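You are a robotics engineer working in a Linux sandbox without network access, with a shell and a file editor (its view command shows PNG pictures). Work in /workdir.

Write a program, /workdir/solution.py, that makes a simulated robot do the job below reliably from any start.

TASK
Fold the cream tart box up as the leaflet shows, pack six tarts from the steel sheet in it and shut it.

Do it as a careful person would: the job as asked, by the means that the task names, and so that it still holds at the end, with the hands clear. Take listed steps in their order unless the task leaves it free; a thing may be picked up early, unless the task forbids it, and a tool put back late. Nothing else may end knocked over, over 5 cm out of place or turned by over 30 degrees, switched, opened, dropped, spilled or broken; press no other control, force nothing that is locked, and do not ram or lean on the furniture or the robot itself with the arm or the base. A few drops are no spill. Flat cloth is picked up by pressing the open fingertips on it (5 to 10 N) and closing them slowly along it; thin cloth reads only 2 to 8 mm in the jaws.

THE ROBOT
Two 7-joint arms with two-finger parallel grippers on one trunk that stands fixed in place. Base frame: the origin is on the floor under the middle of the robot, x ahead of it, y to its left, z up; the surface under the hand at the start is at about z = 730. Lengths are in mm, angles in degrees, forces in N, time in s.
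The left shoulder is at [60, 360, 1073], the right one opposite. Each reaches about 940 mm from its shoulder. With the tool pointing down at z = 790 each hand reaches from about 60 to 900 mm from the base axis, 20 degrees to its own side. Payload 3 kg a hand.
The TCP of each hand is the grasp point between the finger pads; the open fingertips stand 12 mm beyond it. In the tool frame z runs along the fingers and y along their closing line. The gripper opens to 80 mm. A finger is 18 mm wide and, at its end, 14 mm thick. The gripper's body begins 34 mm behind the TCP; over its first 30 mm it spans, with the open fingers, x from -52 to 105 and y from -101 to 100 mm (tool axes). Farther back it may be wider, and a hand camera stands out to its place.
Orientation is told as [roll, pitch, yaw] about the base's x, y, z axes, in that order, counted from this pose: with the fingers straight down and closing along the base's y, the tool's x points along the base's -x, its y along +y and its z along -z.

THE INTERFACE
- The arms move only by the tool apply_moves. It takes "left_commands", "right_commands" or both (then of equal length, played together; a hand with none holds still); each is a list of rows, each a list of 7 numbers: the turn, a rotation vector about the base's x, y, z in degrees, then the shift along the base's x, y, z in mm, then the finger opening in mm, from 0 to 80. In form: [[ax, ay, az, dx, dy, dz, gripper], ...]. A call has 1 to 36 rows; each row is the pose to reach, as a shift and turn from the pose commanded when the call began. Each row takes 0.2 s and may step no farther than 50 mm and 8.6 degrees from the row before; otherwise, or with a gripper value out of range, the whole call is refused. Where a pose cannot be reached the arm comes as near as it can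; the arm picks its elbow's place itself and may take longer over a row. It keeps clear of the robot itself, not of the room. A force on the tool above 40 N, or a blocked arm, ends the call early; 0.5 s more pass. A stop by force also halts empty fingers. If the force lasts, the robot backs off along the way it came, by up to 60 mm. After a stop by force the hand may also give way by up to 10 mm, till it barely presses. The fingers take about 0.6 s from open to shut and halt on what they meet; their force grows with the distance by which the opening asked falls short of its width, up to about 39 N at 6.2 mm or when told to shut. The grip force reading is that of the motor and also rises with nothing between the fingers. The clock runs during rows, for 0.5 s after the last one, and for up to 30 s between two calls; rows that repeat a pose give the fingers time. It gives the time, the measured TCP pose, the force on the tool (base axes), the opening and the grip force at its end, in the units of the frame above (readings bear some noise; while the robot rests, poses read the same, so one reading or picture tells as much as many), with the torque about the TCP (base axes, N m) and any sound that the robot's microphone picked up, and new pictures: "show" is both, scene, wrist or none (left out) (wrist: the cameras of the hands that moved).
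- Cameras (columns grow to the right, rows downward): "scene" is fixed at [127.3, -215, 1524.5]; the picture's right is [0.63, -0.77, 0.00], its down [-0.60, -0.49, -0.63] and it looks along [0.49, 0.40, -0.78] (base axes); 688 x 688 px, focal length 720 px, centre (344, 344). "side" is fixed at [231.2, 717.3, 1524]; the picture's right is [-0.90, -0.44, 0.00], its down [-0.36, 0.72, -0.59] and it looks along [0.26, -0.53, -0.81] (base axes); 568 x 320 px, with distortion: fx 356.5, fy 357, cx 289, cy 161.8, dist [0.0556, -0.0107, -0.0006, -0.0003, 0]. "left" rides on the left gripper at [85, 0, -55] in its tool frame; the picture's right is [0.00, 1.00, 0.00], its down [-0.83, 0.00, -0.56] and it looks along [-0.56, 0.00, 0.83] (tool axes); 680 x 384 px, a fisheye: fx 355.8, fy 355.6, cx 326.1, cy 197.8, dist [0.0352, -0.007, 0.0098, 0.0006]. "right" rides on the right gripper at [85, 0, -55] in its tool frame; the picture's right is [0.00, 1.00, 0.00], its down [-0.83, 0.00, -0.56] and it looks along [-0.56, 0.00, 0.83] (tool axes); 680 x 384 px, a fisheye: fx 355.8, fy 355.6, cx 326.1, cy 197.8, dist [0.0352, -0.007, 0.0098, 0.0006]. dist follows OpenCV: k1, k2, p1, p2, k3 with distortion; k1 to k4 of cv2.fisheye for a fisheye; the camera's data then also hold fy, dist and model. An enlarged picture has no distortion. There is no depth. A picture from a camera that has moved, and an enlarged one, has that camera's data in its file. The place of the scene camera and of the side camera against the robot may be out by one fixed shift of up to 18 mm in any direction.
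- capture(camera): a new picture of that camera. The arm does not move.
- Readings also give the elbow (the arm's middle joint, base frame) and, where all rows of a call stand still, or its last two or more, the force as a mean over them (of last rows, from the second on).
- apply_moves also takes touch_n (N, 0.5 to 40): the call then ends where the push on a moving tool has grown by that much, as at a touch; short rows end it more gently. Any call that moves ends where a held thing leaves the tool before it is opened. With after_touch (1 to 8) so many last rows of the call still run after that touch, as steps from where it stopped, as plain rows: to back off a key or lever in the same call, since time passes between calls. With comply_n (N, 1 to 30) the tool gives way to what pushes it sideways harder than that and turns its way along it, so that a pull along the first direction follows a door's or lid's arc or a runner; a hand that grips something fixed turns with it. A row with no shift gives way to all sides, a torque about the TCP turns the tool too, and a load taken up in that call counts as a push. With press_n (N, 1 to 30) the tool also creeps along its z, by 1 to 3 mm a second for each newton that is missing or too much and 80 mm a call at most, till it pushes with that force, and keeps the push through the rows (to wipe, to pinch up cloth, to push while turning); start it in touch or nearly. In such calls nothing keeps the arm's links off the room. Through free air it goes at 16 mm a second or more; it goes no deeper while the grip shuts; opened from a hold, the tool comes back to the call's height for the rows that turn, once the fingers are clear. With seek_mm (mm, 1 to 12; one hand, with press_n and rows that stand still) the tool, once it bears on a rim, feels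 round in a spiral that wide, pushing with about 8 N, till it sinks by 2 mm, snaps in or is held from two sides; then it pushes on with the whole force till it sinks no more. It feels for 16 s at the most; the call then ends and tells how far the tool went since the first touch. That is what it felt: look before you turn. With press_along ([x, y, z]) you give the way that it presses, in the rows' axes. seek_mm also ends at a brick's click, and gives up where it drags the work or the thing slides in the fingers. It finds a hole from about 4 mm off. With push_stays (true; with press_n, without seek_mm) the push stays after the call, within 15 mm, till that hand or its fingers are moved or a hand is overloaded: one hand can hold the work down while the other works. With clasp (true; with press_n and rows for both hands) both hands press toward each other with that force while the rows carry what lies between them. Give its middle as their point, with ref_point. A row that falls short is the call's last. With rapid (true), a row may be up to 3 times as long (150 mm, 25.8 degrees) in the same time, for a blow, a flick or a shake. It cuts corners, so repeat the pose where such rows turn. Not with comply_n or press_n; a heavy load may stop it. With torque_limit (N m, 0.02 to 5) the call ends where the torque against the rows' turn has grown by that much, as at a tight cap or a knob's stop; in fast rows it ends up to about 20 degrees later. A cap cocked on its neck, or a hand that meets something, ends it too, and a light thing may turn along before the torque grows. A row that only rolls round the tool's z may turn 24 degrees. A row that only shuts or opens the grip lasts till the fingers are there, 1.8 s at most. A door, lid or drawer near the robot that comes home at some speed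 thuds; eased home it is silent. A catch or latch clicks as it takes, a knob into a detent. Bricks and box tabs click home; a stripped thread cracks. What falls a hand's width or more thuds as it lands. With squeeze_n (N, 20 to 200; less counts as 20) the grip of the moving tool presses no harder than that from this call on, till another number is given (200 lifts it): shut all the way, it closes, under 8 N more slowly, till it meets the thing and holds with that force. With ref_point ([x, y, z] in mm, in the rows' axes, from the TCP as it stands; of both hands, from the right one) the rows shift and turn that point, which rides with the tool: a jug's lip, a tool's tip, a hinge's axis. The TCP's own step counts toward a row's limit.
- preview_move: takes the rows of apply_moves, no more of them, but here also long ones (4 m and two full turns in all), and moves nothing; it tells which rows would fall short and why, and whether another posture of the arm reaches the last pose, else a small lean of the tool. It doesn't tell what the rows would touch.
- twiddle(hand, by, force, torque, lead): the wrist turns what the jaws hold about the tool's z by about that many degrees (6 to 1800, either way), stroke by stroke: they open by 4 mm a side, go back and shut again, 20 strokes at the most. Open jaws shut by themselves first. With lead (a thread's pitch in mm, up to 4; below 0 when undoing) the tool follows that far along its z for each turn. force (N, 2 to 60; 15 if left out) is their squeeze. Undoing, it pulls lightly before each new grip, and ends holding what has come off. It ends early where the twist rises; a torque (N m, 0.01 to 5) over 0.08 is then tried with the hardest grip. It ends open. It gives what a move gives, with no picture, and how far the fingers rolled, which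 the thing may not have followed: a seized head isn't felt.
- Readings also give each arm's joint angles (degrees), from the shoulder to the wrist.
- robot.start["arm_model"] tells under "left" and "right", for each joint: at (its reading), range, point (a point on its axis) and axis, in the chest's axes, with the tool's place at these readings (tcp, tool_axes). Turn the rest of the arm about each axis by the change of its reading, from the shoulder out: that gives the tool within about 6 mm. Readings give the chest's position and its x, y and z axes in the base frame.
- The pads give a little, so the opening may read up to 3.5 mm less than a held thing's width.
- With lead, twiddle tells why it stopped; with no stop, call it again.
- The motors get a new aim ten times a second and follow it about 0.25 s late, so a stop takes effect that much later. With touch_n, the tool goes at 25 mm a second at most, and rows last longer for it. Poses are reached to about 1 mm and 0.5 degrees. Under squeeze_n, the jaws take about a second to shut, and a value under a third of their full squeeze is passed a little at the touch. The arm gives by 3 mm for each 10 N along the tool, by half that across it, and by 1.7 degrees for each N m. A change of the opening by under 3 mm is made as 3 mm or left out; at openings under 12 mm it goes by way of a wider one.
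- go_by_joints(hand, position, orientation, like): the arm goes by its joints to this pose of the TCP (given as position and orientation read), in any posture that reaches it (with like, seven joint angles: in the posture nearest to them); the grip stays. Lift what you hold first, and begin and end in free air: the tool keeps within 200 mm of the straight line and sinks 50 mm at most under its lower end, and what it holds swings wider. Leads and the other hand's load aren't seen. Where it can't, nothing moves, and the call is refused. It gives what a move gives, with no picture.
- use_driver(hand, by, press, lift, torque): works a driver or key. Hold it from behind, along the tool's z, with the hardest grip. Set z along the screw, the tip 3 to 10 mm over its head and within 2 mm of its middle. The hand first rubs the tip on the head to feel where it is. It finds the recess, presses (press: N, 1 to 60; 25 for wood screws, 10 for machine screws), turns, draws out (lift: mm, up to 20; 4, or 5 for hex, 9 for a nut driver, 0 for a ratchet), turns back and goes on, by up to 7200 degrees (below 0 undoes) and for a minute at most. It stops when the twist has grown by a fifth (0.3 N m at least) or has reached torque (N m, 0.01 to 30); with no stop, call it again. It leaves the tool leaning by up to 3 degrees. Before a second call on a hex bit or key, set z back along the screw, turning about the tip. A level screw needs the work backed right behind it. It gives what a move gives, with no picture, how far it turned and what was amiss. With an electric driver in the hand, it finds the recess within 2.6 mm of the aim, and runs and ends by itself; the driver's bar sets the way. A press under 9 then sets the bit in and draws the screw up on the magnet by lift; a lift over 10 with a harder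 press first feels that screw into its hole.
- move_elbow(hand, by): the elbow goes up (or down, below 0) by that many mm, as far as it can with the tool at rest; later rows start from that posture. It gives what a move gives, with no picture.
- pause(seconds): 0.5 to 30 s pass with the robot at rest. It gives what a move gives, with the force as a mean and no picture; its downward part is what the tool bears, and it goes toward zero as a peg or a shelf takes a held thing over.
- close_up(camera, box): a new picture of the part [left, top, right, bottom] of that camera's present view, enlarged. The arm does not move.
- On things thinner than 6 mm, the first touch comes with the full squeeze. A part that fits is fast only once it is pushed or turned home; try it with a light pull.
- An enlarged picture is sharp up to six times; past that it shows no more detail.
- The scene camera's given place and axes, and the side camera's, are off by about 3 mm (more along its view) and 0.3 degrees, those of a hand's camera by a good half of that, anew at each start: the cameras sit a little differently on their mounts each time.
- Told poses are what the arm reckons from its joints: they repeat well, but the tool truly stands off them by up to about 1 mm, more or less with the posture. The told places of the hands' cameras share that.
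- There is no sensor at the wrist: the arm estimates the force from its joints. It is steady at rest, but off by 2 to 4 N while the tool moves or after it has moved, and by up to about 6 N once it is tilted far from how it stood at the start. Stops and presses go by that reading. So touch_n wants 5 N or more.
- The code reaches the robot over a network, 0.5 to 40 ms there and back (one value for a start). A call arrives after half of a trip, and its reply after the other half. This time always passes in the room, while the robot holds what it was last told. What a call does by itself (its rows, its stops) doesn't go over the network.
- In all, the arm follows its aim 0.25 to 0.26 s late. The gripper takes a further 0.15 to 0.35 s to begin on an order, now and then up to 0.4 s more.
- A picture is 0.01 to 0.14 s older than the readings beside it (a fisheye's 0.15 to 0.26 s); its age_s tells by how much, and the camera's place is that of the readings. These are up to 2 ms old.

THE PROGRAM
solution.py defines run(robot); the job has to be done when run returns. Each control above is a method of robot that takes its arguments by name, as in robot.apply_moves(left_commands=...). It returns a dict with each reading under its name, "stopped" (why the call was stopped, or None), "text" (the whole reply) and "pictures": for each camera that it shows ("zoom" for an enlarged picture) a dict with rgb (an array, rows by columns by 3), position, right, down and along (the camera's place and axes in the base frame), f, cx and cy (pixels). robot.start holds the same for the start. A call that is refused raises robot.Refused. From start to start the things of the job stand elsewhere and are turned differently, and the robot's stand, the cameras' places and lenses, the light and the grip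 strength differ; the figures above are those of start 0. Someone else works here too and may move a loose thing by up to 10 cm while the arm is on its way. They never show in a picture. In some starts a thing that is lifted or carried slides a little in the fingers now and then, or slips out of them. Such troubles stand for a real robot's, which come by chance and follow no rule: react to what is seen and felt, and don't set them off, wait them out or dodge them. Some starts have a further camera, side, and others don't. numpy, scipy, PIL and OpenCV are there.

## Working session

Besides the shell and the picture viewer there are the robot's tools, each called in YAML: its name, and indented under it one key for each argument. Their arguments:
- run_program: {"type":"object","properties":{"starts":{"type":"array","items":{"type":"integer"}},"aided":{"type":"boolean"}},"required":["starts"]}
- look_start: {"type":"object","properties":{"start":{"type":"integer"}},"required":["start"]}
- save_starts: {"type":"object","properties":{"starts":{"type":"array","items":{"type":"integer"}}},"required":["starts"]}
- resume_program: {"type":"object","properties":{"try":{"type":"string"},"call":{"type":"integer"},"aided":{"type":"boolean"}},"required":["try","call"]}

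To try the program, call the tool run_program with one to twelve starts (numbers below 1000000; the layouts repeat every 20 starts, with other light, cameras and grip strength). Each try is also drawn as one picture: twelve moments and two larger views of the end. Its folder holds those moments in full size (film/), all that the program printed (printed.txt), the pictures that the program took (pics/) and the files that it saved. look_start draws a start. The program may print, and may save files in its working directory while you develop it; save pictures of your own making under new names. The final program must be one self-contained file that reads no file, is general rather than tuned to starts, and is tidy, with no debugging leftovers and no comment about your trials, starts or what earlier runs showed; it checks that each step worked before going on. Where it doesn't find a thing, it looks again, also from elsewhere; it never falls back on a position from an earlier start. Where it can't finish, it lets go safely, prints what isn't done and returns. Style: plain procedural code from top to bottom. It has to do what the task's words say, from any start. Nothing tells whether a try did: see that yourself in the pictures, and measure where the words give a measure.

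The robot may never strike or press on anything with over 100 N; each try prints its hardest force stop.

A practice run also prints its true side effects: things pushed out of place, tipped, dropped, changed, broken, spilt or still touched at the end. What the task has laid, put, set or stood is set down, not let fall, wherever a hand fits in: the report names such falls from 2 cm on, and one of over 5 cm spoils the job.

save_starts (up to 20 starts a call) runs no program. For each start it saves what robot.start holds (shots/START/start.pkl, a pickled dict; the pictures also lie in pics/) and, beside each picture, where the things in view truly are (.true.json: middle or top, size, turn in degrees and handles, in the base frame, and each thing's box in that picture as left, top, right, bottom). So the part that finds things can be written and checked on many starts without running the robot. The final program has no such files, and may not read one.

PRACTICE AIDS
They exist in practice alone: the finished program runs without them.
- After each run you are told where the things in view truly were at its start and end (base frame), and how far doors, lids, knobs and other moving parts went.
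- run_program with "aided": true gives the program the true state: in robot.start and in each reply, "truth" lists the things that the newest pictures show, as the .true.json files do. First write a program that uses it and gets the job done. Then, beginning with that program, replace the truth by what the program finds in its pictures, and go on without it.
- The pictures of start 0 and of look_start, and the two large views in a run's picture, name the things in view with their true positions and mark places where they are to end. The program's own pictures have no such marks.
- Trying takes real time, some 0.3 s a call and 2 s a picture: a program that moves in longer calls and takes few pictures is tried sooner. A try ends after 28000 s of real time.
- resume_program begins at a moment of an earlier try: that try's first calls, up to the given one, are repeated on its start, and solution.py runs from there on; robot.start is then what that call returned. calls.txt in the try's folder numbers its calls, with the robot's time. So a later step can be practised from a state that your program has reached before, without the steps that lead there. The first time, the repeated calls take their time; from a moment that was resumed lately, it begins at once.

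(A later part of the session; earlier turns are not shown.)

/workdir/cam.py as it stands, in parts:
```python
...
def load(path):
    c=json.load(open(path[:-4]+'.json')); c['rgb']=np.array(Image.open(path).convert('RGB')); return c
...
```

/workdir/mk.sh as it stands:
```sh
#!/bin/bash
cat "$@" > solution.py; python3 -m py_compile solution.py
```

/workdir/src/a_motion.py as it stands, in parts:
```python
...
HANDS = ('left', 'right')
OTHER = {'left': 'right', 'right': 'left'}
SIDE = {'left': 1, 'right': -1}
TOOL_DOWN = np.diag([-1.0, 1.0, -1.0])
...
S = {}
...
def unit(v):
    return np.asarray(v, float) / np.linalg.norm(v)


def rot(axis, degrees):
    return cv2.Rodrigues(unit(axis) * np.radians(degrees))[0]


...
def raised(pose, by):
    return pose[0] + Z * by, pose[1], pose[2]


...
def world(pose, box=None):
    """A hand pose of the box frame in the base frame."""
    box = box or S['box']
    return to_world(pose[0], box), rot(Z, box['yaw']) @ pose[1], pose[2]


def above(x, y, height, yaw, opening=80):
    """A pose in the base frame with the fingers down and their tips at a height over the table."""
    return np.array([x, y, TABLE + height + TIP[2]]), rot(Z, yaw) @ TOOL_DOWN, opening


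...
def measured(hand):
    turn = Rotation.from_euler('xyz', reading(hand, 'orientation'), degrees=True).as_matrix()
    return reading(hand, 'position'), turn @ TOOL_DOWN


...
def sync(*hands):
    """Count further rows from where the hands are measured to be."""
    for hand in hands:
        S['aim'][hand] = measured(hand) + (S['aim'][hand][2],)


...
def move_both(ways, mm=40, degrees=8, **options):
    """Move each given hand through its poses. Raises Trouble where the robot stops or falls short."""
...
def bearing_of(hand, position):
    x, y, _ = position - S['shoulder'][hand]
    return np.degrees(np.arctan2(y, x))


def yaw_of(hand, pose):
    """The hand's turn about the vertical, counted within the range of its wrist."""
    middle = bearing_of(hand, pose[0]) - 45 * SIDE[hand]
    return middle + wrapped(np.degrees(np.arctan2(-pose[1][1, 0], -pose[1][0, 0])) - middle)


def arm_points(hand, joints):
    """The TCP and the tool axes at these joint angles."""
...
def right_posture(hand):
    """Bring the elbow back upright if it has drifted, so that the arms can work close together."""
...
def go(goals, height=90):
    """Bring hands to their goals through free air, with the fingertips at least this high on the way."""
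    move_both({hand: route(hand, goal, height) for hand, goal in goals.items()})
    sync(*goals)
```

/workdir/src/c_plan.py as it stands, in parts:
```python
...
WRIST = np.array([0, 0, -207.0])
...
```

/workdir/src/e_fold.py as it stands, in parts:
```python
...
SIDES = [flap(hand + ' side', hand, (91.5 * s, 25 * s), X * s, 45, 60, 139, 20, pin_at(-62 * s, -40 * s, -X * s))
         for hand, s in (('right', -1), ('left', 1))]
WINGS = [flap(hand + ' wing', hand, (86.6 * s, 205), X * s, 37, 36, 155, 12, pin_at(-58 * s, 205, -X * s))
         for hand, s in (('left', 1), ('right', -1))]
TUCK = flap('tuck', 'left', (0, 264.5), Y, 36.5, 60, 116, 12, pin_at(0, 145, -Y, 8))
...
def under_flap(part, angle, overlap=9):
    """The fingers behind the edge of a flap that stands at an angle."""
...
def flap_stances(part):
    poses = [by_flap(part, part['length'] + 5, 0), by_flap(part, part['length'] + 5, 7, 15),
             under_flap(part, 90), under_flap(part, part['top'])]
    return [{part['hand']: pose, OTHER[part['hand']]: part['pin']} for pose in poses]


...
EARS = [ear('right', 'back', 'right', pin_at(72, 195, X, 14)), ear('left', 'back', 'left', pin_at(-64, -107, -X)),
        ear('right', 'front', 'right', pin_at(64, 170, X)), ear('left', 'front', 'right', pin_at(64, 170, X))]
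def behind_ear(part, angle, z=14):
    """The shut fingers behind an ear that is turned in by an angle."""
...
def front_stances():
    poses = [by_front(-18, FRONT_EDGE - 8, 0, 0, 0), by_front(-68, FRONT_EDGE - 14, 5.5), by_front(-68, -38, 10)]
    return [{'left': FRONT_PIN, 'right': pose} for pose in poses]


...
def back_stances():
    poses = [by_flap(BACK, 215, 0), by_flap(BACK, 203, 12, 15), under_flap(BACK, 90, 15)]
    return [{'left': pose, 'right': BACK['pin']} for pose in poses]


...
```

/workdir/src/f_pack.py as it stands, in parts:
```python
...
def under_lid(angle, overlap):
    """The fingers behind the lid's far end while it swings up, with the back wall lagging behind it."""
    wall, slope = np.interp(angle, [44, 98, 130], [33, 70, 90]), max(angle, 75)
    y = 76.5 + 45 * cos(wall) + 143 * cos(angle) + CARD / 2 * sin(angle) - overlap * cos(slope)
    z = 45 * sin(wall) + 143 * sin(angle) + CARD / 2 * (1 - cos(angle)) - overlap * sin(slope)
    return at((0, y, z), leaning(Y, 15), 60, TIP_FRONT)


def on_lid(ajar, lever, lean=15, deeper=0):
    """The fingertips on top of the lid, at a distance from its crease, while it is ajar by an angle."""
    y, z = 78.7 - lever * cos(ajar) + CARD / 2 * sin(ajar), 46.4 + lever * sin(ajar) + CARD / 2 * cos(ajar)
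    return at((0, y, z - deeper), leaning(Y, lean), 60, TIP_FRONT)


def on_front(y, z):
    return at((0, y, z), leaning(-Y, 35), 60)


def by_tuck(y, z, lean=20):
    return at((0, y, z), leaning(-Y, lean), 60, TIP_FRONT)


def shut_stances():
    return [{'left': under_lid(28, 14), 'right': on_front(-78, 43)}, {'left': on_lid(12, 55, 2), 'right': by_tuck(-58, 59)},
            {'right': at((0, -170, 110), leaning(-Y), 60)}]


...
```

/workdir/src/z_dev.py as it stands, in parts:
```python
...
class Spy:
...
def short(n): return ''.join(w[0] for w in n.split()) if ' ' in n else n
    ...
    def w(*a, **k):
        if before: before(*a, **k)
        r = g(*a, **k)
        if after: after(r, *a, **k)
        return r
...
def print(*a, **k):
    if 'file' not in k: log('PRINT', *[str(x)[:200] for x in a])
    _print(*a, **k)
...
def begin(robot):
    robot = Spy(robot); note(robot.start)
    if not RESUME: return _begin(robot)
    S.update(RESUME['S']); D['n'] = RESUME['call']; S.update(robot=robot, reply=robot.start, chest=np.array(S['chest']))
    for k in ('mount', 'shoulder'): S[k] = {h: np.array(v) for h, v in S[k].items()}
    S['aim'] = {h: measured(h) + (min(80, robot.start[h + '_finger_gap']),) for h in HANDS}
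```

View /workdir/runs/065_start26/film.png

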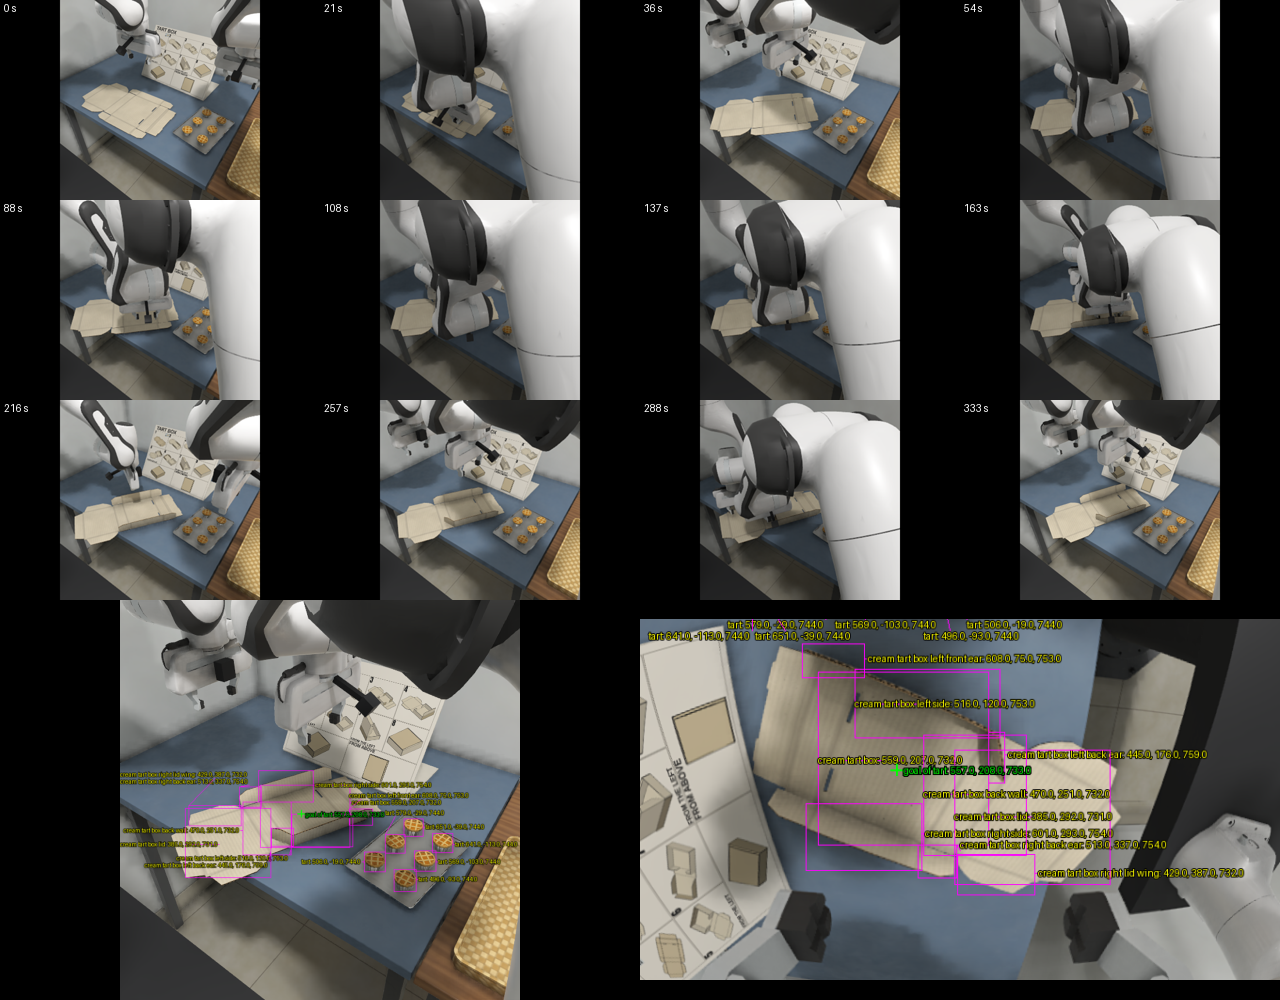

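```bash
cd /workdir; python3 - <<'E'
import pickle,numpy as np
st=pickle.load(open('shots/5/start.pkl','rb'))
np.set_printoptions(precision=2,suppress=True,linewidth=200)
for h in ('left','right'):
    m=st['arm_model'][h]; print(h,m['at'],m['range']); print(np.c_[m['point'],m['axis']]); print(m['tcp'],m['tool_axes'])
L=pickle.load(open('layouts.pkl','rb'))
for s,l in L.items(): print(s,l['edge'],l['leaflet'],l['box'])
E
python3 - <<'E'
import json,glob
for s in range(20):
    f=glob.glob(f'/workdir/shots/{s}/**/*scene.true.json',recursive=True)
    if not f: continue
    t=json.load(open(f[0])); t=t if isinstance(t,list) else t.get('things',t)
    print(s,[(x['name'][:14],x['centre'],x.get('yaw')) for x in t if x['name'] in('cream tart box',) or 'leaf' in x['name'] or 'sheet' in x['name']])
E
```

```text
left [11.49, 10.03, 6.05, 112.86, -1.25, 57.18, 18.16] [[-164.0, 164.0], [-99.0, 99.0], [-164.0, 164.0], [6.0, 174.0], [-164.0, 164.0], [-33.0, 179.0], [-209.0, 119.0]]
[[ 60.   360.     0.     0.     0.    -1.  ]
 [ 60.   360.     0.     0.2    0.98   0.  ]
 [113.9  349.   311.2   -0.17   0.03  -0.98]
 [191.4  324.4  296.9    0.3    0.95  -0.02]
 [541.1  211.8  158.    -0.8    0.26   0.54]
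 [541.1  211.8  158.     0.31   0.95   0.  ]
 [624.7  184.4   51.     0.    -0.     1.  ]]
[624.7, 184.4, -49.0] [[-1.0, -0.0005, 0.0002], [-0.0005, 1.0, 0.0001], [-0.0002, 0.0001, -1.0]]
right [7.07, -21.83, 5.05, 147.5, 2.33, 54.29, 10.45] [[-164.0, 164.0], [-99.0, 99.0], [-164.0, 164.0], [6.0, 174.0], [-164.0, 164.0], [-33.0, 179.0], [-209.0, 119.0]]
[[  60.   -360.      0.      0.      0.      1.  ]
 [  60.   -360.      0.     -0.12    0.99    0.  ]
 [ -56.6  -374.5   293.3    -0.37   -0.05    0.93]
 [  18.2  -357.9   323.9    -0.2     0.98   -0.03]
 [ 371.5  -289.6   166.6     0.8     0.15   -0.58]
 [ 371.5  -289.6   166.6    -0.18    0.98    0.  ]
 [ 458.1  -273.7    59.5    -0.      0.     -1.  ]]
[458.0, -273.6, -40.5] [[-1.0, 0.0009, 0.0004], [0.0009, 1.0, 0.0002], [-0.0004, 0.0002, -1.0]]
20 390.0 (np.float64(752.0), np.float64(196.0), np.float64(2.0)) {'x': 540.95834670834, 'y': 283.3328378594801, 'yaw': -22.231256500439024}
21 290.0 (np.float64(672.0), np.float64(384.0), np.float64(-2.0)) {'x': 487.9206973331228, 'y': 308.03195332444324, 'yaw': 42.57793721470708}
24 290.0 (np.float64(644.0), np.float64(288.0), np.float64(2.0)) {'x': 412.65475123280606, 'y': 182.81560485522687, 'yaw': 8.566922188179532}
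25 238.0 (np.float64(608.0), np.float64(308.0), np.float64(-6.0)) {'x': 411.1668042282186, 'y': 173.88548638335715, 'yaw': -1.683125266289149}
27 290.0 (np.float64(736.0), np.float64(-12.0), np.float64(10.0)) {'x': 441.1257139916743, 'y': 116.67261115050891, 'yaw': 16.659721056938075}
33 238.0 (np.float64(720.0), np.float64(32.0), np.float64(2.0)) {'x': 537.7355405121893, 'y': 152.5772206805077, 'yaw': 34.51073185056273}
0 [('cream tart box', [540.0, 284.0, 731.0], -22.0), ('steel sheet', [554.0, -16.0, 734.0], -86.0)]
1 [('cream tart box', [488.0, 308.0, 731.0], 43.0), ('leaflet', [765.0, 374.0, 863.0], -91.0)]
2 [('cream tart box', [468.0, 257.0, 731.0], -9.0)]
3 [('cream tart box', [471.0, 222.0, 731.0], -12.0), ('steel sheet', [398.0, -71.0, 734.0], 93.0), ('leaflet', [774.0, 266.0, 863.0], -81.0)]
4 [('cream tart box', [412.0, 183.0, 731.0], 9.0), ('steel sheet', [545.0, -149.0, 734.0], 77.0), ('leaflet', [738.0, 290.0, 863.0], -89.0)]
5 [('cream tart box', [411.0, 174.0, 731.0], -2.0), ('leaflet', [703.0, 292.0, 863.0], -96.0), ('steel sheet', [475.0, -119.0, 734.0], 81.0)]
6 [('cream tart box', [495.0, 252.0, 731.0], 2.0), ('steel sheet', [574.0, -66.0, 734.0], 82.0), ('leaflet', [848.0, 227.0, 863.0], -92.0)]
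7 [('cream tart box', [440.0, 117.0, 731.0], 17.0), ('steel sheet', [445.0, -155.0, 734.0], -78.0)]
8 [('cream tart box', [452.0, 268.0, 731.0], 6.0), ('steel sheet', [443.0, -71.0, 734.0], -96.0)]
9 [('cream tart box', [487.0, 224.0, 731.0], 27.0), ('leaflet', [766.0, 275.0, 863.0], -95.0)]
10 [('cream tart box', [468.0, 238.0, 731.0], 32.0), ('steel sheet', [468.0, -64.0, 734.0], 108.0)]
11 [('cream tart box', [600.0, 180.0, 731.0], 7.0), ('steel sheet', [561.0, -102.0, 734.0], -88.0)]
12 [('cream tart box', [513.0, 264.0, 731.0], -26.0)]
13 [('cream tart box', [538.0, 154.0, 731.0], 34.0), ('leaflet', [817.0, 35.0, 863.0], -89.0)]
14 [('cream tart box', [545.0, 260.0, 731.0], -30.0), ('steel sheet', [636.0, -47.0, 734.0], -106.0)]
15 [('cream tart box', [402.0, 233.0, 731.0], -4.0), ('leaflet', [726.0, 234.0, 863.0], -95.0)]
16 [('cream tart box', [480.0, 106.0, 731.0], 11.0)]
17 [('cream tart box', [511.0, 65.0, 731.0], 25.0)]
18 [('cream tart box', [543.0, 277.0, 731.0], 11.0), ('steel sheet', [609.0, -75.0, 734.0], -14.0)]
19 [('cream tart box', [542.0, 249.0, 731.0], 26.0)]
```

```bash
cd /workdir; cat > src/t_guard2.py <<'E'


def run(robot):
    import json
    begin(robot)
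    rng=np.random.default_rng(int(abs(robot.start['left_position'][0])*10))
    def set_q5(hand,q5):
        position,axes,_=S['aim'][hand]
        low,high=np.array(S['arms'][hand]['range'],float).T
        bearing=bearing_of(hand,position)
        guess=[-SIDE[hand]*bearing,25,0,120,0,40,SIDE[hand]*(yaw_of(hand,S['aim'][hand])-bearing)]
        def misfit(j):
            tcp,tool=arm_points(hand,j)
            return np.r_[tcp-position,300*Rotation.from_matrix(tool@axes.T).as_rotvec(),j[2],1.5*(j[4]-q5)]
        j=least_squares(misfit,np.clip(guess,low+1,high-1),bounds=(low,high),xtol=1e-4).x
        o=Rotation.from_matrix(axes@TOOL_DOWN).as_euler('xyz',degrees=True)
        try:
            S['reply']=robot.go_by_joints(hand=hand,position=position.tolist(),orientation=o.tolist(),like=j.tolist()); sync(hand)
        except robot.Refused as e: print('refused',str(e)[:100])
    st=[]
    for p in SIDES: st+=[(p['name'],{p['hand']:under_flap(p,a),OTHER[p['hand']]:p['pin']},(10,70)) for a in (90,139)]
    for p in WINGS: st+=[(p['name'],{p['hand']:under_flap(p,a),OTHER[p['hand']]:p['pin']},(45,100)) for a in (150,)]
    for p in EARS: st+=[(p['name'],{p['hand']:behind_ear(p,a),OTHER[p['hand']]:p['pin']},(10,70)) for a in (60,100)]
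    st+=[('tuck',flap_stances(TUCK)[-1],(-15,30)),('back',back_stances()[-1],(-15,30)),('shut',shut_stances()[1],(-15,30)),('front',front_stances()[-1],(10,70))]
    out=[]
    for n in range(70):
        name,s,ys=st[n%len(st)]
        for _ in range(200):
            box=dict(x=rng.uniform(380,560),y=rng.uniform(100,280),yaw=rng.uniform(*ys))
            if 'wing' in name: box['x']+=130
            W={h:raised(world(q,box),55) for h,q in s.items()}
            d=W['left'][0]-W['right'][0]; d[2]=0; d=rot(Z,rng.uniform(-20,20))@unit(d)
            A={h:(q[0]+d*SIDE[h]*55,q[1],q[2]) for h,q in W.items()}
            if max(q[0][0] for q in A.values())<620 and all(290<np.linalg.norm((q[0]+q[1]@WRIST-S['shoulder'][h])[:2])<760 for h,q in A.items()): break
        else: continue
        try:
            go({'left':above(420,430,200,-90),'right':above(440,-100,200,90)},120)
            for h in HANDS: right_posture(h)
            go(A,120)
        except Trouble as t:
            print(n,name,'go',t); sync(*HANDS)
            try: move_both({h:[(S['aim'][h][0]+Y*SIDE[h]*80,)+S['aim'][h][1:]] for h in HANDS})
            except Trouble: pass
            continue
        q5={h:rng.choice([0,0,-35,-60,35]) for h in HANDS}
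        for h in HANDS: set_q5(h,q5[h])
        free=[[S['reply'][h+'_joint angles'] for h in HANDS]]
        for k in range(3):
            try: move_both({h:[(S['aim'][h][0]-d*SIDE[h]*54,)+S['aim'][h][1:]] for h in HANDS},mm=2)
            except Trouble as t: pass
            if 'short by' in S['reply']['text'] or S['reply']['stopped']: break
            free.append([S['reply'][h+'_joint angles'] for h in HANDS])
        r=S['reply']; sync(*HANDS)
        why=[l for l in r['text'].split('\n') if 'short by' in l]
        gap=float((measured('left')[0]-measured('right')[0]-(W['left'][0]-W['right'][0]))@d)
        out.append(dict(name=name,box=box,q=[r[h+'_joint angles'] for h in HANDS],free=free,why=why,stopped=r['stopped'],gap=gap,g=[r[h+'_finger_gap'] for h in HANDS],tcp=[r[h+'_position'] for h in HANDS]))
        print(n,name,round(box['yaw']),q5,round(gap),r['stopped'],[w[-75:] for w in why],file=open('g.txt','a'))
        try: move_both({h:[(S['aim'][h][0]+d*SIDE[h]*60,)+S['aim'][h][1:]] for h in HANDS},mm=20)
        except Trouble: pass
        json.dump(dict(out=out,arms=S['arms'],chest=S['chest'].tolist()),open('guard.json','w'),default=lambda x:np.asarray(x).tolist())
E
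./mk.sh src/[a-g]_*.py src/t_guard2.py
```

```text
(no output)
```

run_program:
  starts: [20,26]
  aided: true

```text
start 20: the program ran to its end; ended at 2075 s after 644 calls; force stops 34, the hardest at 46 N; side effects: none; picture: runs/068_start20/film.png
truly, at the start (base frame, mm): cream tart box middle [540.0, 284.0, 731.0], turned -22.0 degrees; tart middle [479.0, 15.0, 744.0], turned 94.0 degrees; cream tart box inside top [540.0, 286.0, 733.0], turned -22.0 degrees; tart middle [557.0, -53.0, 744.0], turned 169.0 degrees; tart middle [484.0, -59.0, 744.0], turned 119.0 degrees; tart middle [630.0, -48.0, 744.0], turned -141.0 degrees; tart middle [624.0, 26.0, 744.0], turned -166.0 degrees; tart middle [552.0, 21.0, 744.0], turned 144.0 degrees; cream tart box back wall middle [577.0, 376.0, 731.0], turned to -0.0 degrees (shut 90.0, open 0.0); cream tart box lid middle [613.0, 463.0, 731.0], turned to 0.0 degrees (shut 90.0, open 0.0); cream tart box left back ear middle [472.0, 419.0, 731.0], turned to 0.0 degrees (shut 90.0, open 0.0); cream tart box left lid wing middle [518.0, 505.0, 731.0], turned to 0.0 degrees (shut 90.0, open 0.0); cream tart box right back ear middle [683.0, 332.0, 731.0], turned to 0.0 degrees (shut 90.0, open 0.0); cream tart box right lid wing middle [710.0, 426.0, 731.0], turned to 0.0 degrees (shut 90.0, open 0.0); basket middle [605.0, -275.0, 748.0], turned -90.0 degrees; cream tart box left side middle [434.0, 327.0, 731.0], turned to 0.0 degrees (shut 90.0, open 0.0)
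truly, at the end (base frame, mm): cream tart box middle [540.0, 284.0, 731.0], turned -22.0 degrees; tart middle [479.0, 15.0, 744.0], turned 94.0 degrees; cream tart box inside top [540.0, 286.0, 733.0], turned -22.0 degrees; tart middle [557.0, -53.0, 744.0], turned 169.0 degrees; tart middle [484.0, -59.0, 744.0], turned 119.0 degrees; tart middle [630.0, -48.0, 744.0], turned -141.0 degrees; tart middle [624.0, 26.0, 744.0], turned -166.0 degrees; tart middle [552.0, 21.0, 744.0], turned 144.0 degrees; cream tart box inner wall middle [483.0, 145.0, 731.0], turned to 0.0 degrees (shut 90.0, open 0.0); cream tart box wall top middle [492.0, 168.0, 731.0], turned to -0.0 degrees (shut 90.0, open 0.0); cream tart box left front ear middle [396.0, 233.0, 731.0], turned to -0.0 degrees (shut 90.0, open 0.0); cream tart box front wall middle [502.0, 192.0, 731.0], turned to -0.0 degrees (shut 90.0, open 0.0); steel sheet middle [554.0, -16.0, 734.0], turned -86.0 degrees; cream tart box left side middle [434.0, 327.0, 731.0], turned to 0.0 degrees (shut 90.0, open 0.0); cream tart box right front ear middle [607.0, 147.0, 731.0], turned to -0.0 degrees (shut 90.0, open 0.0); cream tart box left back ear middle [472.0, 419.0, 731.0], turned to 0.0 degrees (shut 90.0, open 0.0)
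truly, parts that move: cream tart box back wall turns from 90 (shut) to 0 (open) degrees: -0 at the start, -0 to -0 on the way, -0 at the end; cream tart box lid turns from 90 (shut) to 0 (open) degrees: 0 at the start, 0 to 0 on the way, 0 at the end; cream tart box left back ear turns from 90 (shut) to 0 (open) degrees: 0 at the start, 0 to 0 on the way, 0 at the end; cream tart box left lid wing turns from 90 (shut) to 0 (open) degrees: 0 at the start, 0 to 0 on the way, 0 at the end; cream tart box right back ear turns from 90 (shut) to 0 (open) degrees: 0 at the start, 0 to 0 on the way, 0 at the end; cream tart box right lid wing turns from 90 (shut) to 0 (open) degrees: 0 at the start, 0 to 0 on the way, 0 at the end; cream tart box left side turns from 90 (shut) to 0 (open) degrees: 0 at the start, 0 to 0 on the way, 0 at the end; cream tart box left front ear turns from 90 (shut) to 0 (open) degrees: -0 at the start, -0 to -0 on the way, -0 at the end

start 26: the program ran to its end; ended at 2068 s after 638 calls; force stops 37, the hardest at 52 N; side effects: none; picture: runs/068_start26/film.png
truly, at the start (base frame, mm): cream tart box middle [495.0, 252.0, 731.0], turned 2.0 degrees; tart middle [569.0, -103.0, 744.0], turned -48.0 degrees; cream tart box inside top [495.0, 253.0, 733.0], turned 2.0 degrees; tart middle [506.0, -19.0, 744.0], turned 27.0 degrees; tart middle [579.0, -29.0, 744.0], turned -23.0 degrees; tart middle [651.0, -39.0, 744.0], turned -73.0 degrees; tart middle [496.0, -93.0, 744.0], turned 2.0 degrees; tart middle [641.0, -113.0, 744.0], turned -98.0 degrees; steel sheet middle [574.0, -66.0, 734.0], turned 82.0 degrees; cream tart box right side middle [609.0, 256.0, 731.0], turned to 0.0 degrees (shut 90.0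, open 0.0); cream tart box front wall middle [498.0, 152.0, 731.0], turned to -0.0 degrees (shut 90.0, open 0.0); cream tart box back wall middle [491.0, 351.0, 731.0], turned to -0.0 degrees (shut 90.0, open 0.0); cream tart box right front ear middle [612.0, 154.0, 731.0], turned to -0.0 degrees (shut 90.0, open 0.0); cream tart box wall top middle [499.0, 126.0, 731.0], turned to -0.0 degrees (shut 90.0, open 0.0); cream tart box right back ear middle [605.0, 354.0, 731.0], turned to 0.0 degrees (shut 90.0, open 0.0); cream tart box inner wall middle [500.0, 101.0, 731.0], turned to 0.0 degrees (shut 90.0, open 0.0)
truly, at the end (base frame, mm): cream tart box middle [495.0, 252.0, 731.0], turned 2.0 degrees; tart middle [569.0, -103.0, 744.0], turned -48.0 degrees; cream tart box inside top [495.0, 253.0, 733.0], turned 2.0 degrees; tart middle [506.0, -19.0, 744.0], turned 27.0 degrees; tart middle [579.0, -29.0, 744.0], turned -23.0 degrees; tart middle [651.0, -39.0, 744.0], turned -73.0 degrees; tart middle [496.0, -93.0, 744.0], turned 2.0 degrees; tart middle [641.0, -113.0, 744.0], turned -98.0 degrees; cream tart box front wall middle [498.0, 152.0, 731.0], turned to -0.0 degrees (shut 90.0, open 0.0); cream tart box left front ear middle [384.0, 146.0, 731.0], turned to -0.0 degrees (shut 90.0, open 0.0); cream tart box left side middle [380.0, 247.0, 731.0], turned to 0.0 degrees (shut 90.0, open 0.0); cream tart box wall top middle [499.0, 126.0, 731.0], turned to -0.0 degrees (shut 90.0, open 0.0); cream tart box inner wall middle [500.0, 101.0, 731.0], turned to 0.0 degrees (shut 90.0, open 0.0); cream tart box back wall middle [491.0, 351.0, 731.0], turned to -0.0 degrees (shut 90.0, open 0.0); cream tart box left back ear middle [377.0, 346.0, 731.0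], turned to 0.0 degrees (shut 90.0, open 0.0); cream tart box right front ear middle [612.0, 154.0, 731.0], turned to -0.0 degrees (shut 90.0, open 0.0)
truly, parts that move: cream tart box right side turns from 90 (shut) to 0 (open) degrees: 0 at the start, 0 to 0 on the way, 0 at the end; cream tart box front wall turns from 90 (shut) to 0 (open) degrees: -0 at the start, -0 to -0 on the way, -0 at the end; cream tart box back wall turns from 90 (shut) to 0 (open) degrees: -0 at the start, -0 to -0 on the way, -0 at the end; cream tart box right front ear turns from 90 (shut) to 0 (open) degrees: -0 at the start, -0 to -0 on the way, -0 at the end; cream tart box wall top turns from 90 (shut) to 0 (open) degrees: -0 at the start, -0 to -0 on the way, -0 at the end; cream tart box right back ear turns from 90 (shut) to 0 (open) degrees: 0 at the start, 0 to 0 on the way, 0 at the end; cream tart box inner wall turns from 90 (shut) to 0 (open) degrees: 0 at the start, 0 to 0 on the way, 0 at the end; cream tart box left lid wing turns from 90 (shut) to 0 (open) degrees: 0 at the start, 0 to 0 on the way, 0 at the end
```

```bash
cd /workdir; python3 - <<'E'
import json,re
for s in (20,26):
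    G=json.load(open(f'runs/068_start{s}/guard.json'))
    for o in G['out'][:70 if s==20 else 0]:
        w=' '.join(re.sub(r'.*?(left|right) hand.*\(row \d+: (.*?);.*',r'\1:\2',x).replace('the arm would meet the ','') for x in o['why'])
        print(o['name'][:15],round(o['box']['yaw']),'q5',round(o['q'][0][4]),round(o['q'][1][4]),'q3',round(o['q'][0][2]),round(o['q'][1][2]),'gap',round(o['gap']),(o['stopped'] or '')[:25],w)
E
cat runs/068_start20/printed.txt | cut -c1-150 | head -20
```

```text
right side 49 q5 -20 -42 q3 28 26 gap -109 stopped in row 6 (left ha 
right side 67 q5 23 -42 q3 -12 33 gap -85 stopped in row 26 (left h 
left side 35 q5 -59 -2 q3 75 1 gap -108 stopped in row 5 (left ha 
left side 68 q5 1 -40 q3 35 38 gap -83 stopped in row 25 (left h 
left wing 67 q5 -45 23 q3 64 -17 gap -53 stopped in row 21 (left h 
right wing 61 q5 -28 27 q3 37 -7 gap -54 stopped in row 21 (left h 
right back ear 16 q5 -55 -33 q3 74 -1 gap -102 stopped in row 7 (left ha 
right back ear 57 q5 -38 -1 q3 62 3 gap -93 stopped in row 3 (left ha 
left back ear 24 q5 -25 -37 q3 51 35 gap -144 stopped in row 18 (left h 
left back ear 45 q5 5 -37 q3 9 34 gap -115 stopped in row 10 (left h 
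right front ear 13 q5 -32 24 q3 37 -27 gap -183 stopped in row 25 (right  
right front ear 31 q5 -40 -3 q3 45 3 gap -197 stopped in row 26 (left h 
left front ear 27 q5 -2 -37 q3 13 48 gap -86 stopped in row 5 (right h 
left front ear 22 q5 -20 1 q3 24 2 gap -61 stopped in row 26 (left h 
tuck 24 q5 -49 -40 q3 66 45 gap -46 stopped in row 19 (left h 
back 28 q5 12 -2 q3 -5 3 gap -61 stopped in row 18 (left h 
shut 23 q5 -32 16 q3 -87 30 gap -30 stopped in row 17 (left h 
front 52 q5 -34 14 q3 34 -7 gap -93 stopped in row 5 (left ha 
right side 12 q5 -78 -4 q3 70 -16 gap -97 stopped in row 27 (left h 
right side 23 q5 -85 -2 q3 75 -9 gap -74 stopped in row 23 (left h 
left side 68 q5 -44 23 q3 68 -22 gap -109 stopped in row 3 (left ha 
left side 14 q5 -77 21 q3 83 -20 gap -87 stopped in row 26 (left h 
left wing 47 q5 36 21 q3 -42 -20 gap -5 stopped in row 4 (left ha 
right wing 62 q5 -81 26 q3 73 -8 gap -50 stopped in row 21 (left h 
right back ear 52 q5 -40 26 q3 62 -10 gap -109 stopped in row 8 (left ha 
right back ear 33 q5 -44 0 q3 67 0 gap -76 stopped in row 26 (left h 
left back ear 27 q5 -57 -39 q3 69 38 gap -133 stopped in row 15 (left h 
left back ear 39 q5 -19 -23 q3 39 22 gap -116 stopped in row 11 (left h 
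right front ear 31 q5 -7 -2 q3 9 -8 gap -211  
right front ear 53 q5 -75 -38 q3 69 38 gap -165 stopped in row 23 (left h 
left front ear 11 q5 -34 8 q3 40 7 gap -86 stopped in row 4 (left ha 
left front ear 32 q5 -45 -21 q3 44 24 gap -60 stopped in row 24 (left h 
tuck -5 q5 -24 -24 q3 67 25 gap -44 stopped in row 19 (left h 
back -4 q5 28 -39 q3 10 38 gap -63 stopped in row 18 (left h 
shut 19 q5 7 -24 q3 26 52 gap -32 stopped in row 16 (left h 
front 19 q5 -28 -37 q3 40 32 gap -97 stopped in row 5 (left ha 
right side 40 q5 -68 -28 q3 63 10 gap -131 stopped in row 11 (left h 
right side 53 q5 -35 -44 q3 42 24 gap -79 stopped in row 27 (left h 
left side 47 q5 -38 21 q3 66 -18 gap -108 stopped in row 5 (left ha 
left side 38 q5 -31 -1 q3 69 1 gap -85 stopped in row 26 (left h 
left wing 62 q5 -50 -26 q3 71 22 gap -51 stopped in row 20 (left h 
right wing 54 q5 -28 -28 q3 36 16 gap -51 stopped in row 20 (left h 
right back ear 29 q5 -71 26 q3 74 -25 gap -108 stopped in row 8 (left ha 
right back ear 14 q5 -65 -41 q3 74 37 gap -85 stopped in row 2 (left ha 
left back ear 23 q5 -68 29 q3 77 -18 gap -183 stopped in row 27 (left h 
left back ear 47 q5 -54 25 q3 60 -19 gap -111 stopped in row 10 (left h 
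right front ear 28 q5 -45 25 q3 46 -25 gap -199  
right front ear 24 q5 -28 -2 q3 29 2 gap -205 stopped in row 27 (left h 
left front ear 12 q5 -4 24 q3 13 -14 gap -88 stopped in row 5 (left ha 
left front ear 43 q5 2 2 q3 17 2 gap -60 stopped in row 26 (right  
tuck 0 q5 -55 22 q3 75 -17 gap -34  right:the arm is stretched
back 27 q5 32 -2 q3 18 2 gap -62 stopped in row 18 (left h 
shut 23 q5 -7 22 q3 69 40 gap -29 stopped in row 14 (left h 
front 47 q5 -33 10 q3 38 -3 gap -97 stopped in row 6 (left ha 
right side 19 q5 -20 21 q3 31 -31 gap -110 stopped in row 7 (left ha 
right side 39 q5 -29 26 q3 34 -18 gap -84 stopped in row 27 (left h 
left side 24 q5 -72 22 q3 82 -21 gap -108 stopped in row 3 (left ha 
left side 56 q5 -31 0 q3 63 2 gap -83 stopped in row 27 (left h 
left wing 76 q5 -23 -23 q3 62 23 gap -53 stopped in row 21 (left h 
right wing 71 q5 -48 26 q3 52 -7 gap -51 stopped in row 20 (left h 
right back ear 28 q5 -73 -2 q3 76 -8 gap -107 stopped in row 7 (left ha 
right back ear 30 q5 -80 -37 q3 77 36 gap -100 stopped in row 2 (left ha 
left back ear 33 q5 -17 1 q3 62 6 gap -135 stopped in row 14 (left h 
left back ear 51 q5 -23 -38 q3 38 37 gap -120 stopped in row 12 (left h 
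right front ear 35 q5 -20 -1 q3 26 -6 gap -197  
right front ear 11 q5 -47 -3 q3 58 0 gap -162 stopped in row 20 (right  
left front ear 19 q5 -34 -61 q3 35 70 gap -87 stopped in row 5 (left ha 
left front ear 29 q5 5 1 q3 14 3 gap -58 stopped in row 24 (left h 
tuck 10 q5 -40 -40 q3 67 43 gap -43 stopped in row 19 (left h 
back 23 q5 -37 -3 q3 -59 3 gap -63 stopped in row 19 (left h 
```

```bash
cd /workdir; python3 - <<'E'
import json,re
import numpy as np
for s in (20,26):
    G=json.load(open(f'runs/068_start{s}/guard.json'))
    for o in G['out']:
        w=' '.join(re.sub(r'.*?(left|right) hand.*\(row \d+: (.*?);.*',r'\1:\2',x).replace('the arm would meet the ','') for x in o['why'])
        if w or 'right back' in o['name']: print(o['name'][:15],[round(v) for v in o['box'].values()],np.round(o['free'][0][0]).astype(int),np.round(o['q'][0]).astype(int),np.round(o['q'][1]).astype(int),'gap',round(o['gap']),(o['stopped'] or '')[18:60],w)
E
grep -n "short\|meet" runs/065_start26/calls.txt | head -5; sed -n 103,106p runs/065_start26/calls.txt | cut -c1-400; sed -n '/^10[0-6] /p' runs/065_start26/moves.txt
```

```text
right back ear [390, 105, 16] [  -4   13    6  149    5   32 -167] [ -81   40   74  158  -55   44 -117] [ 66  36  -1 113 -33  21  76] gap -102 left hand): the force on the tool passed i 
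right back ear [548, 169, 57] [ -85   29   65  156  -39   29 -106] [-68  33  62 153 -38  26 -94] [54 44  3 95 -1 40 -1] gap -93 left hand): the arm was blocked (hand on t 
right back ear [544, 109, 52] [ -75   32   63  151  -41   31 -102] [-60  36  62 151 -40  26 -90] [ 68  37 -10 115  26  11 -16] gap -109 left hand): the force on the tool passed i 
right back ear [487, 209, 33] [ -21   16    6  143    5   34 -166] [ -85   36   67  151  -44   40 -122] [61 51  0 81  0 45 26] gap -76 (left hand): the force on the tool passed  
right back ear [476, 103, 29] [  15   15  -14  146   20   34 -168] [-79  66  74 148 -71  60 -96] [ 87  42 -25 111  26  17  17] gap -108 left hand): the force on the tool passed i 
right back ear [498, 132, 14] [ -55   39   50  126  -37   50 -144] [ -74   66   74  134  -65   68 -117] [ 28  55  37  86 -41  50  64] gap -85 left hand): the arm was blocked (hand on t 
tuck [390, 231, 0] [ -45    9   13  152   22   30 -142] [-117   42   75  157  -55   37  -80] [ 70  83 -17  25  22  66 -28] gap -34  right:the arm is stretched
right back ear [550, 129, 28] [ -10   23    6  131    6   39 -161] [ -76   77   76  134  -73   72 -102] [64 47 -8 95 -2 24 33] gap -107 left hand): the arm was blocked (hand on t 
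right back ear [410, 188, 30] [   1    7  -16  160   13   28 -176] [-102   74   77  157  -80   71 -100] [ 38  52  36  90 -37  49  58] gap -100 left hand): the arm was blocked (hand on t 
right back ear [424, 166, 19] [ -10   14    1  146    4   34 -174] [ -90   60   76  151  -70   62 -114] [ 50  47  19  94 -43  36  78] gap -88 (left hand): the arm was blocked (hand on  
right back ear [547, 122, 12] [  -6   32    5  115    0   47 -169] [ -64   61   68  124  -57   65 -124] [ 70  53 -22  82  23  46  27] gap -78 (left hand): the force on the tool passed  
right back ear [503, 162, 27] [ -11   19    3  139    6   36 -166] [ -87   78   77  142  -77   73 -104] [ 70  48 -10  93  -2  26  39] gap -106 left hand): the arm was blocked (hand on t 
right back ear [469, 188, 45] [ -17    7    4  160   17   26 -163] [-95  51  73 158 -65  45 -93] [ 31  52  37  93 -40  46  39] gap -87 left hand): the arm was blocked (hand on t 
right back ear [553, 182, 44] [ -21   16   10  144    9   32 -155] [-83  61  72 144 -66  53 -94] [61 47 -3 94 -2 21 17] gap -109 left hand): the force on the tool passed i 
right back ear [525, 206, 19] [ -40   31   29  123  -18   45 -160] [ -80   56   69  132  -57   62 -126] [58 60 -1 64 -1 53 38] gap -77 (left hand): the force on the tool passed  
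right back ear [520, 103, 52] [ -65   20   58  157  -18   24 -118] [ -53   25   60  157  -19   19 -103] [ 44  35  11 119 -28  10  25] gap -110 right hand): the force on the tool passed  
right back ear [533, 171, 42] [   0   14   -9  148   19   32 -164] [ -72   40   65  146  -46   38 -105] [ 30  56  36  84 -38  51  36] gap -100 left hand): the arm was blocked (hand on t 
tuck [528, 172, 7] [-80  28  54 142 -20  26 -92] [-75  26  56 148 -19  22 -86] [ 60  84 -18  24  24  68 -46] gap -22  right:the arm is stretched
103 227.9 s apply_moves
104 229.4 s apply_moves
105 232.1 s apply_moves
106 236.0 s apply_moves
101 225.6 press_down L* [ 62.9 194.1   7.7] F [-2.  -2.   0.4] g79.9/0.1 q3 -9 | R [-117.2  116.1   76.6] F [1.3 0.6 0.8] g0.0/24.5 q3 -4 | 
102 227.1 press_down L* [ 63.3 194.4   4.8] F [-5.8  2.  24.5] g79.8/0.0 q3 -8 | R [-117.5  116.1   76.8] F [1.6 0.7 0.9] g0.0/24.7 q3 -4 | 
103 227.9 press_down L* [ 63.3 194.4   4.8] F [-5.7  1.9 24.4] g79.8/0.0 q3 -8 | R [-117.5  116.1   76.8] F [1.6 0.7 0.8] g0.0/24.3 q3 -4 | 
104 229.4 fold_ear L [ 63.3 194.4   4.8] F [-5.8  1.5 24.6] g79.8/0.1 q3 -8 | R* [-116.8  116.1   10.7] F [-0.3  0.5  1.3] g0.0/24.8 q3 -5 | 
105 232.1 fold_ear L [ 63.3 194.3   4.8] F [-5.4  1.7 24.2] g79.8/0.1 q3 -8 | R* [-58.1  95.6  14.4] F [0.1 0.7 0.6] g0.0/24.3 q3 4 | 
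106 236.0 let_go L* [ 62.2 194.2  80.4] F [-1.   1.8 -2. ] g79.9/0.0 q3 -81 | R* [-57.8  94.7  77.8] F [1.9 0.  0.5] g0.0/23.9 q3 6 | 
```

```bash
cd /workdir; cat > src/t_guard2.py <<'E'


def run(robot):
    import json,re
    begin(robot)
    rng=np.random.default_rng(int(abs(robot.start['left_position'][0])*10))
    def set_q5(hand,q5):
        position,axes,_=S['aim'][hand]
        low,high=np.array(S['arms'][hand]['range'],float).T
        bearing=bearing_of(hand,position)
        guess=[-SIDE[hand]*bearing,25,0,120,0,40,SIDE[hand]*(yaw_of(hand,S['aim'][hand])-bearing)]
        def misfit(j):
            tcp,tool=arm_points(hand,j)
            return np.r_[tcp-position,300*Rotation.from_matrix(tool@axes.T).as_rotvec(),.3*(j[2]-q5)]
        j=least_squares(misfit,np.clip(guess,low+1,high-1),bounds=(low,high),xtol=1e-4).x
        o=Rotation.from_matrix(axes@TOOL_DOWN).as_euler('xyz',degrees=True)
        try:
            S['reply']=robot.go_by_joints(hand=hand,position=position.tolist(),orientation=o.tolist(),like=j.tolist()); sync(hand)
        except robot.Refused as e: print('refused',str(e)[:100])
    def preview(h,P):
        p0,r0,_=S['aim'][h]
        t=robot.preview_move(**{h+'_commands':[np.r_[Rotation.from_matrix(R@r0.T).as_rotvec(degrees=True),p-p0,g].tolist() for p,R,g in P]})['text']
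        m=re.findall(r'(left|right) hand would fall short.*?\(row (\d+): (.*?); short',t)
        return sorted((int(r),w) for h,r,w in m)
    st=[]
    for p in SIDES: st+=[(p['name'],p['hand'],[under_flap(p,a) for a in (20,90,139)],p['pin'],(15,65))]
    for p in WINGS: st+=[(p['name'],p['hand'],[under_flap(p,a) for a in (20,90,155)],p['pin'],(50,100))]
    for p in EARS: st+=[(p['name'],p['hand'],[behind_ear(p,a) for a in (-20,50,90)],p['pin'],(15,65))]
    st+=[('tuck','left',[under_flap(TUCK,a) for a in (20,90,116)],TUCK['pin'],(-10,20)),('shut','right',[by_tuck(-105,72,25),by_tuck(-88,73),by_tuck(-55,73)],on_lid(21,55,11),(-10,20)),
         ('shut2','left',[under_lid(100,20),on_lid(52,118),on_lid(38,55)],on_front(-78,43),(-10,20))]
    out=[]
    go({'left':above(420,430,200,-90),'right':above(440,-100,200,90)},120)
    for n in range(22):
        name,hand,P,pin,ys=st[n//2%len(st)]; o=OTHER[hand]
        for _ in range(200):
            box=dict(x=rng.uniform(380,560),y=rng.uniform(100,280),yaw=rng.uniform(*ys))
            if 'wing' in name: box['x']+=130
            W=[raised(world(q,box),45) for q in P]; Q=raised(world(pin,box),45)
            A={hand:W[0],o:Q}
            if max(q[0][0] for q in A.values())<650 and all(275<np.linalg.norm((q[0]+q[1]@WRIST-S['shoulder'][h])[:2])<780 for h,q in A.items()): break
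        else: continue
        try:
            if n%2==0:
                go({'left':above(420,430,150,-90),'right':above(440,-20,150,90)},120)
                for h in HANDS: right_posture(h)
            go(A,70)
        except Trouble as t:
            print(n,name,'go',t); sync(*HANDS); continue
        res=[]
        for q3 in (50,25,0):
            set_q5(o,q3)
            if q3==50: set_q5(hand,30)
            d=Q[0]-W[2][0]; d[2]=0; d=unit(d); line=[]
            for turn in (-35,0,35):
                e=rot(Z,turn)@d; offs=np.arange(-50,111,5.)
                m=preview(hand,[W[1]]*0+[(W[2][0]+e*k,W[2][1],W[2][2]) for k in offs])
                k=offs[m[0][0]-1] if m else None
                line.append(('%d'%k+('' if 'other arm' in m[0][1] else '?')) if m else 'ok')
                out.append(dict(name=name,hand=hand,box=box,q={h:S['reply'][h+'_joint angles'] for h in HANDS},k=k,e=e,p=W[2][0],R=W[2][1],why=m[0][1] if m else None))
            q=S['reply'][o+'_joint angles']; res.append('q3 %d q5 %d ey %d: %s'%(q[2],q[4],S['reply'][o+'_elbow'][1],' '.join(line)))
        print(name[:15],[round(v) for v in box.values()],' | '.join(res),file=open('g.txt','a'))
        json.dump(dict(out=out,arms=S['arms'],chest=S['chest'].tolist()),open('guard.json','w'),default=lambda x:np.asarray(x).tolist())
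E
./mk.sh src/[a-g]_*.py src/t_guard2.py
```

```text
(no output)
```

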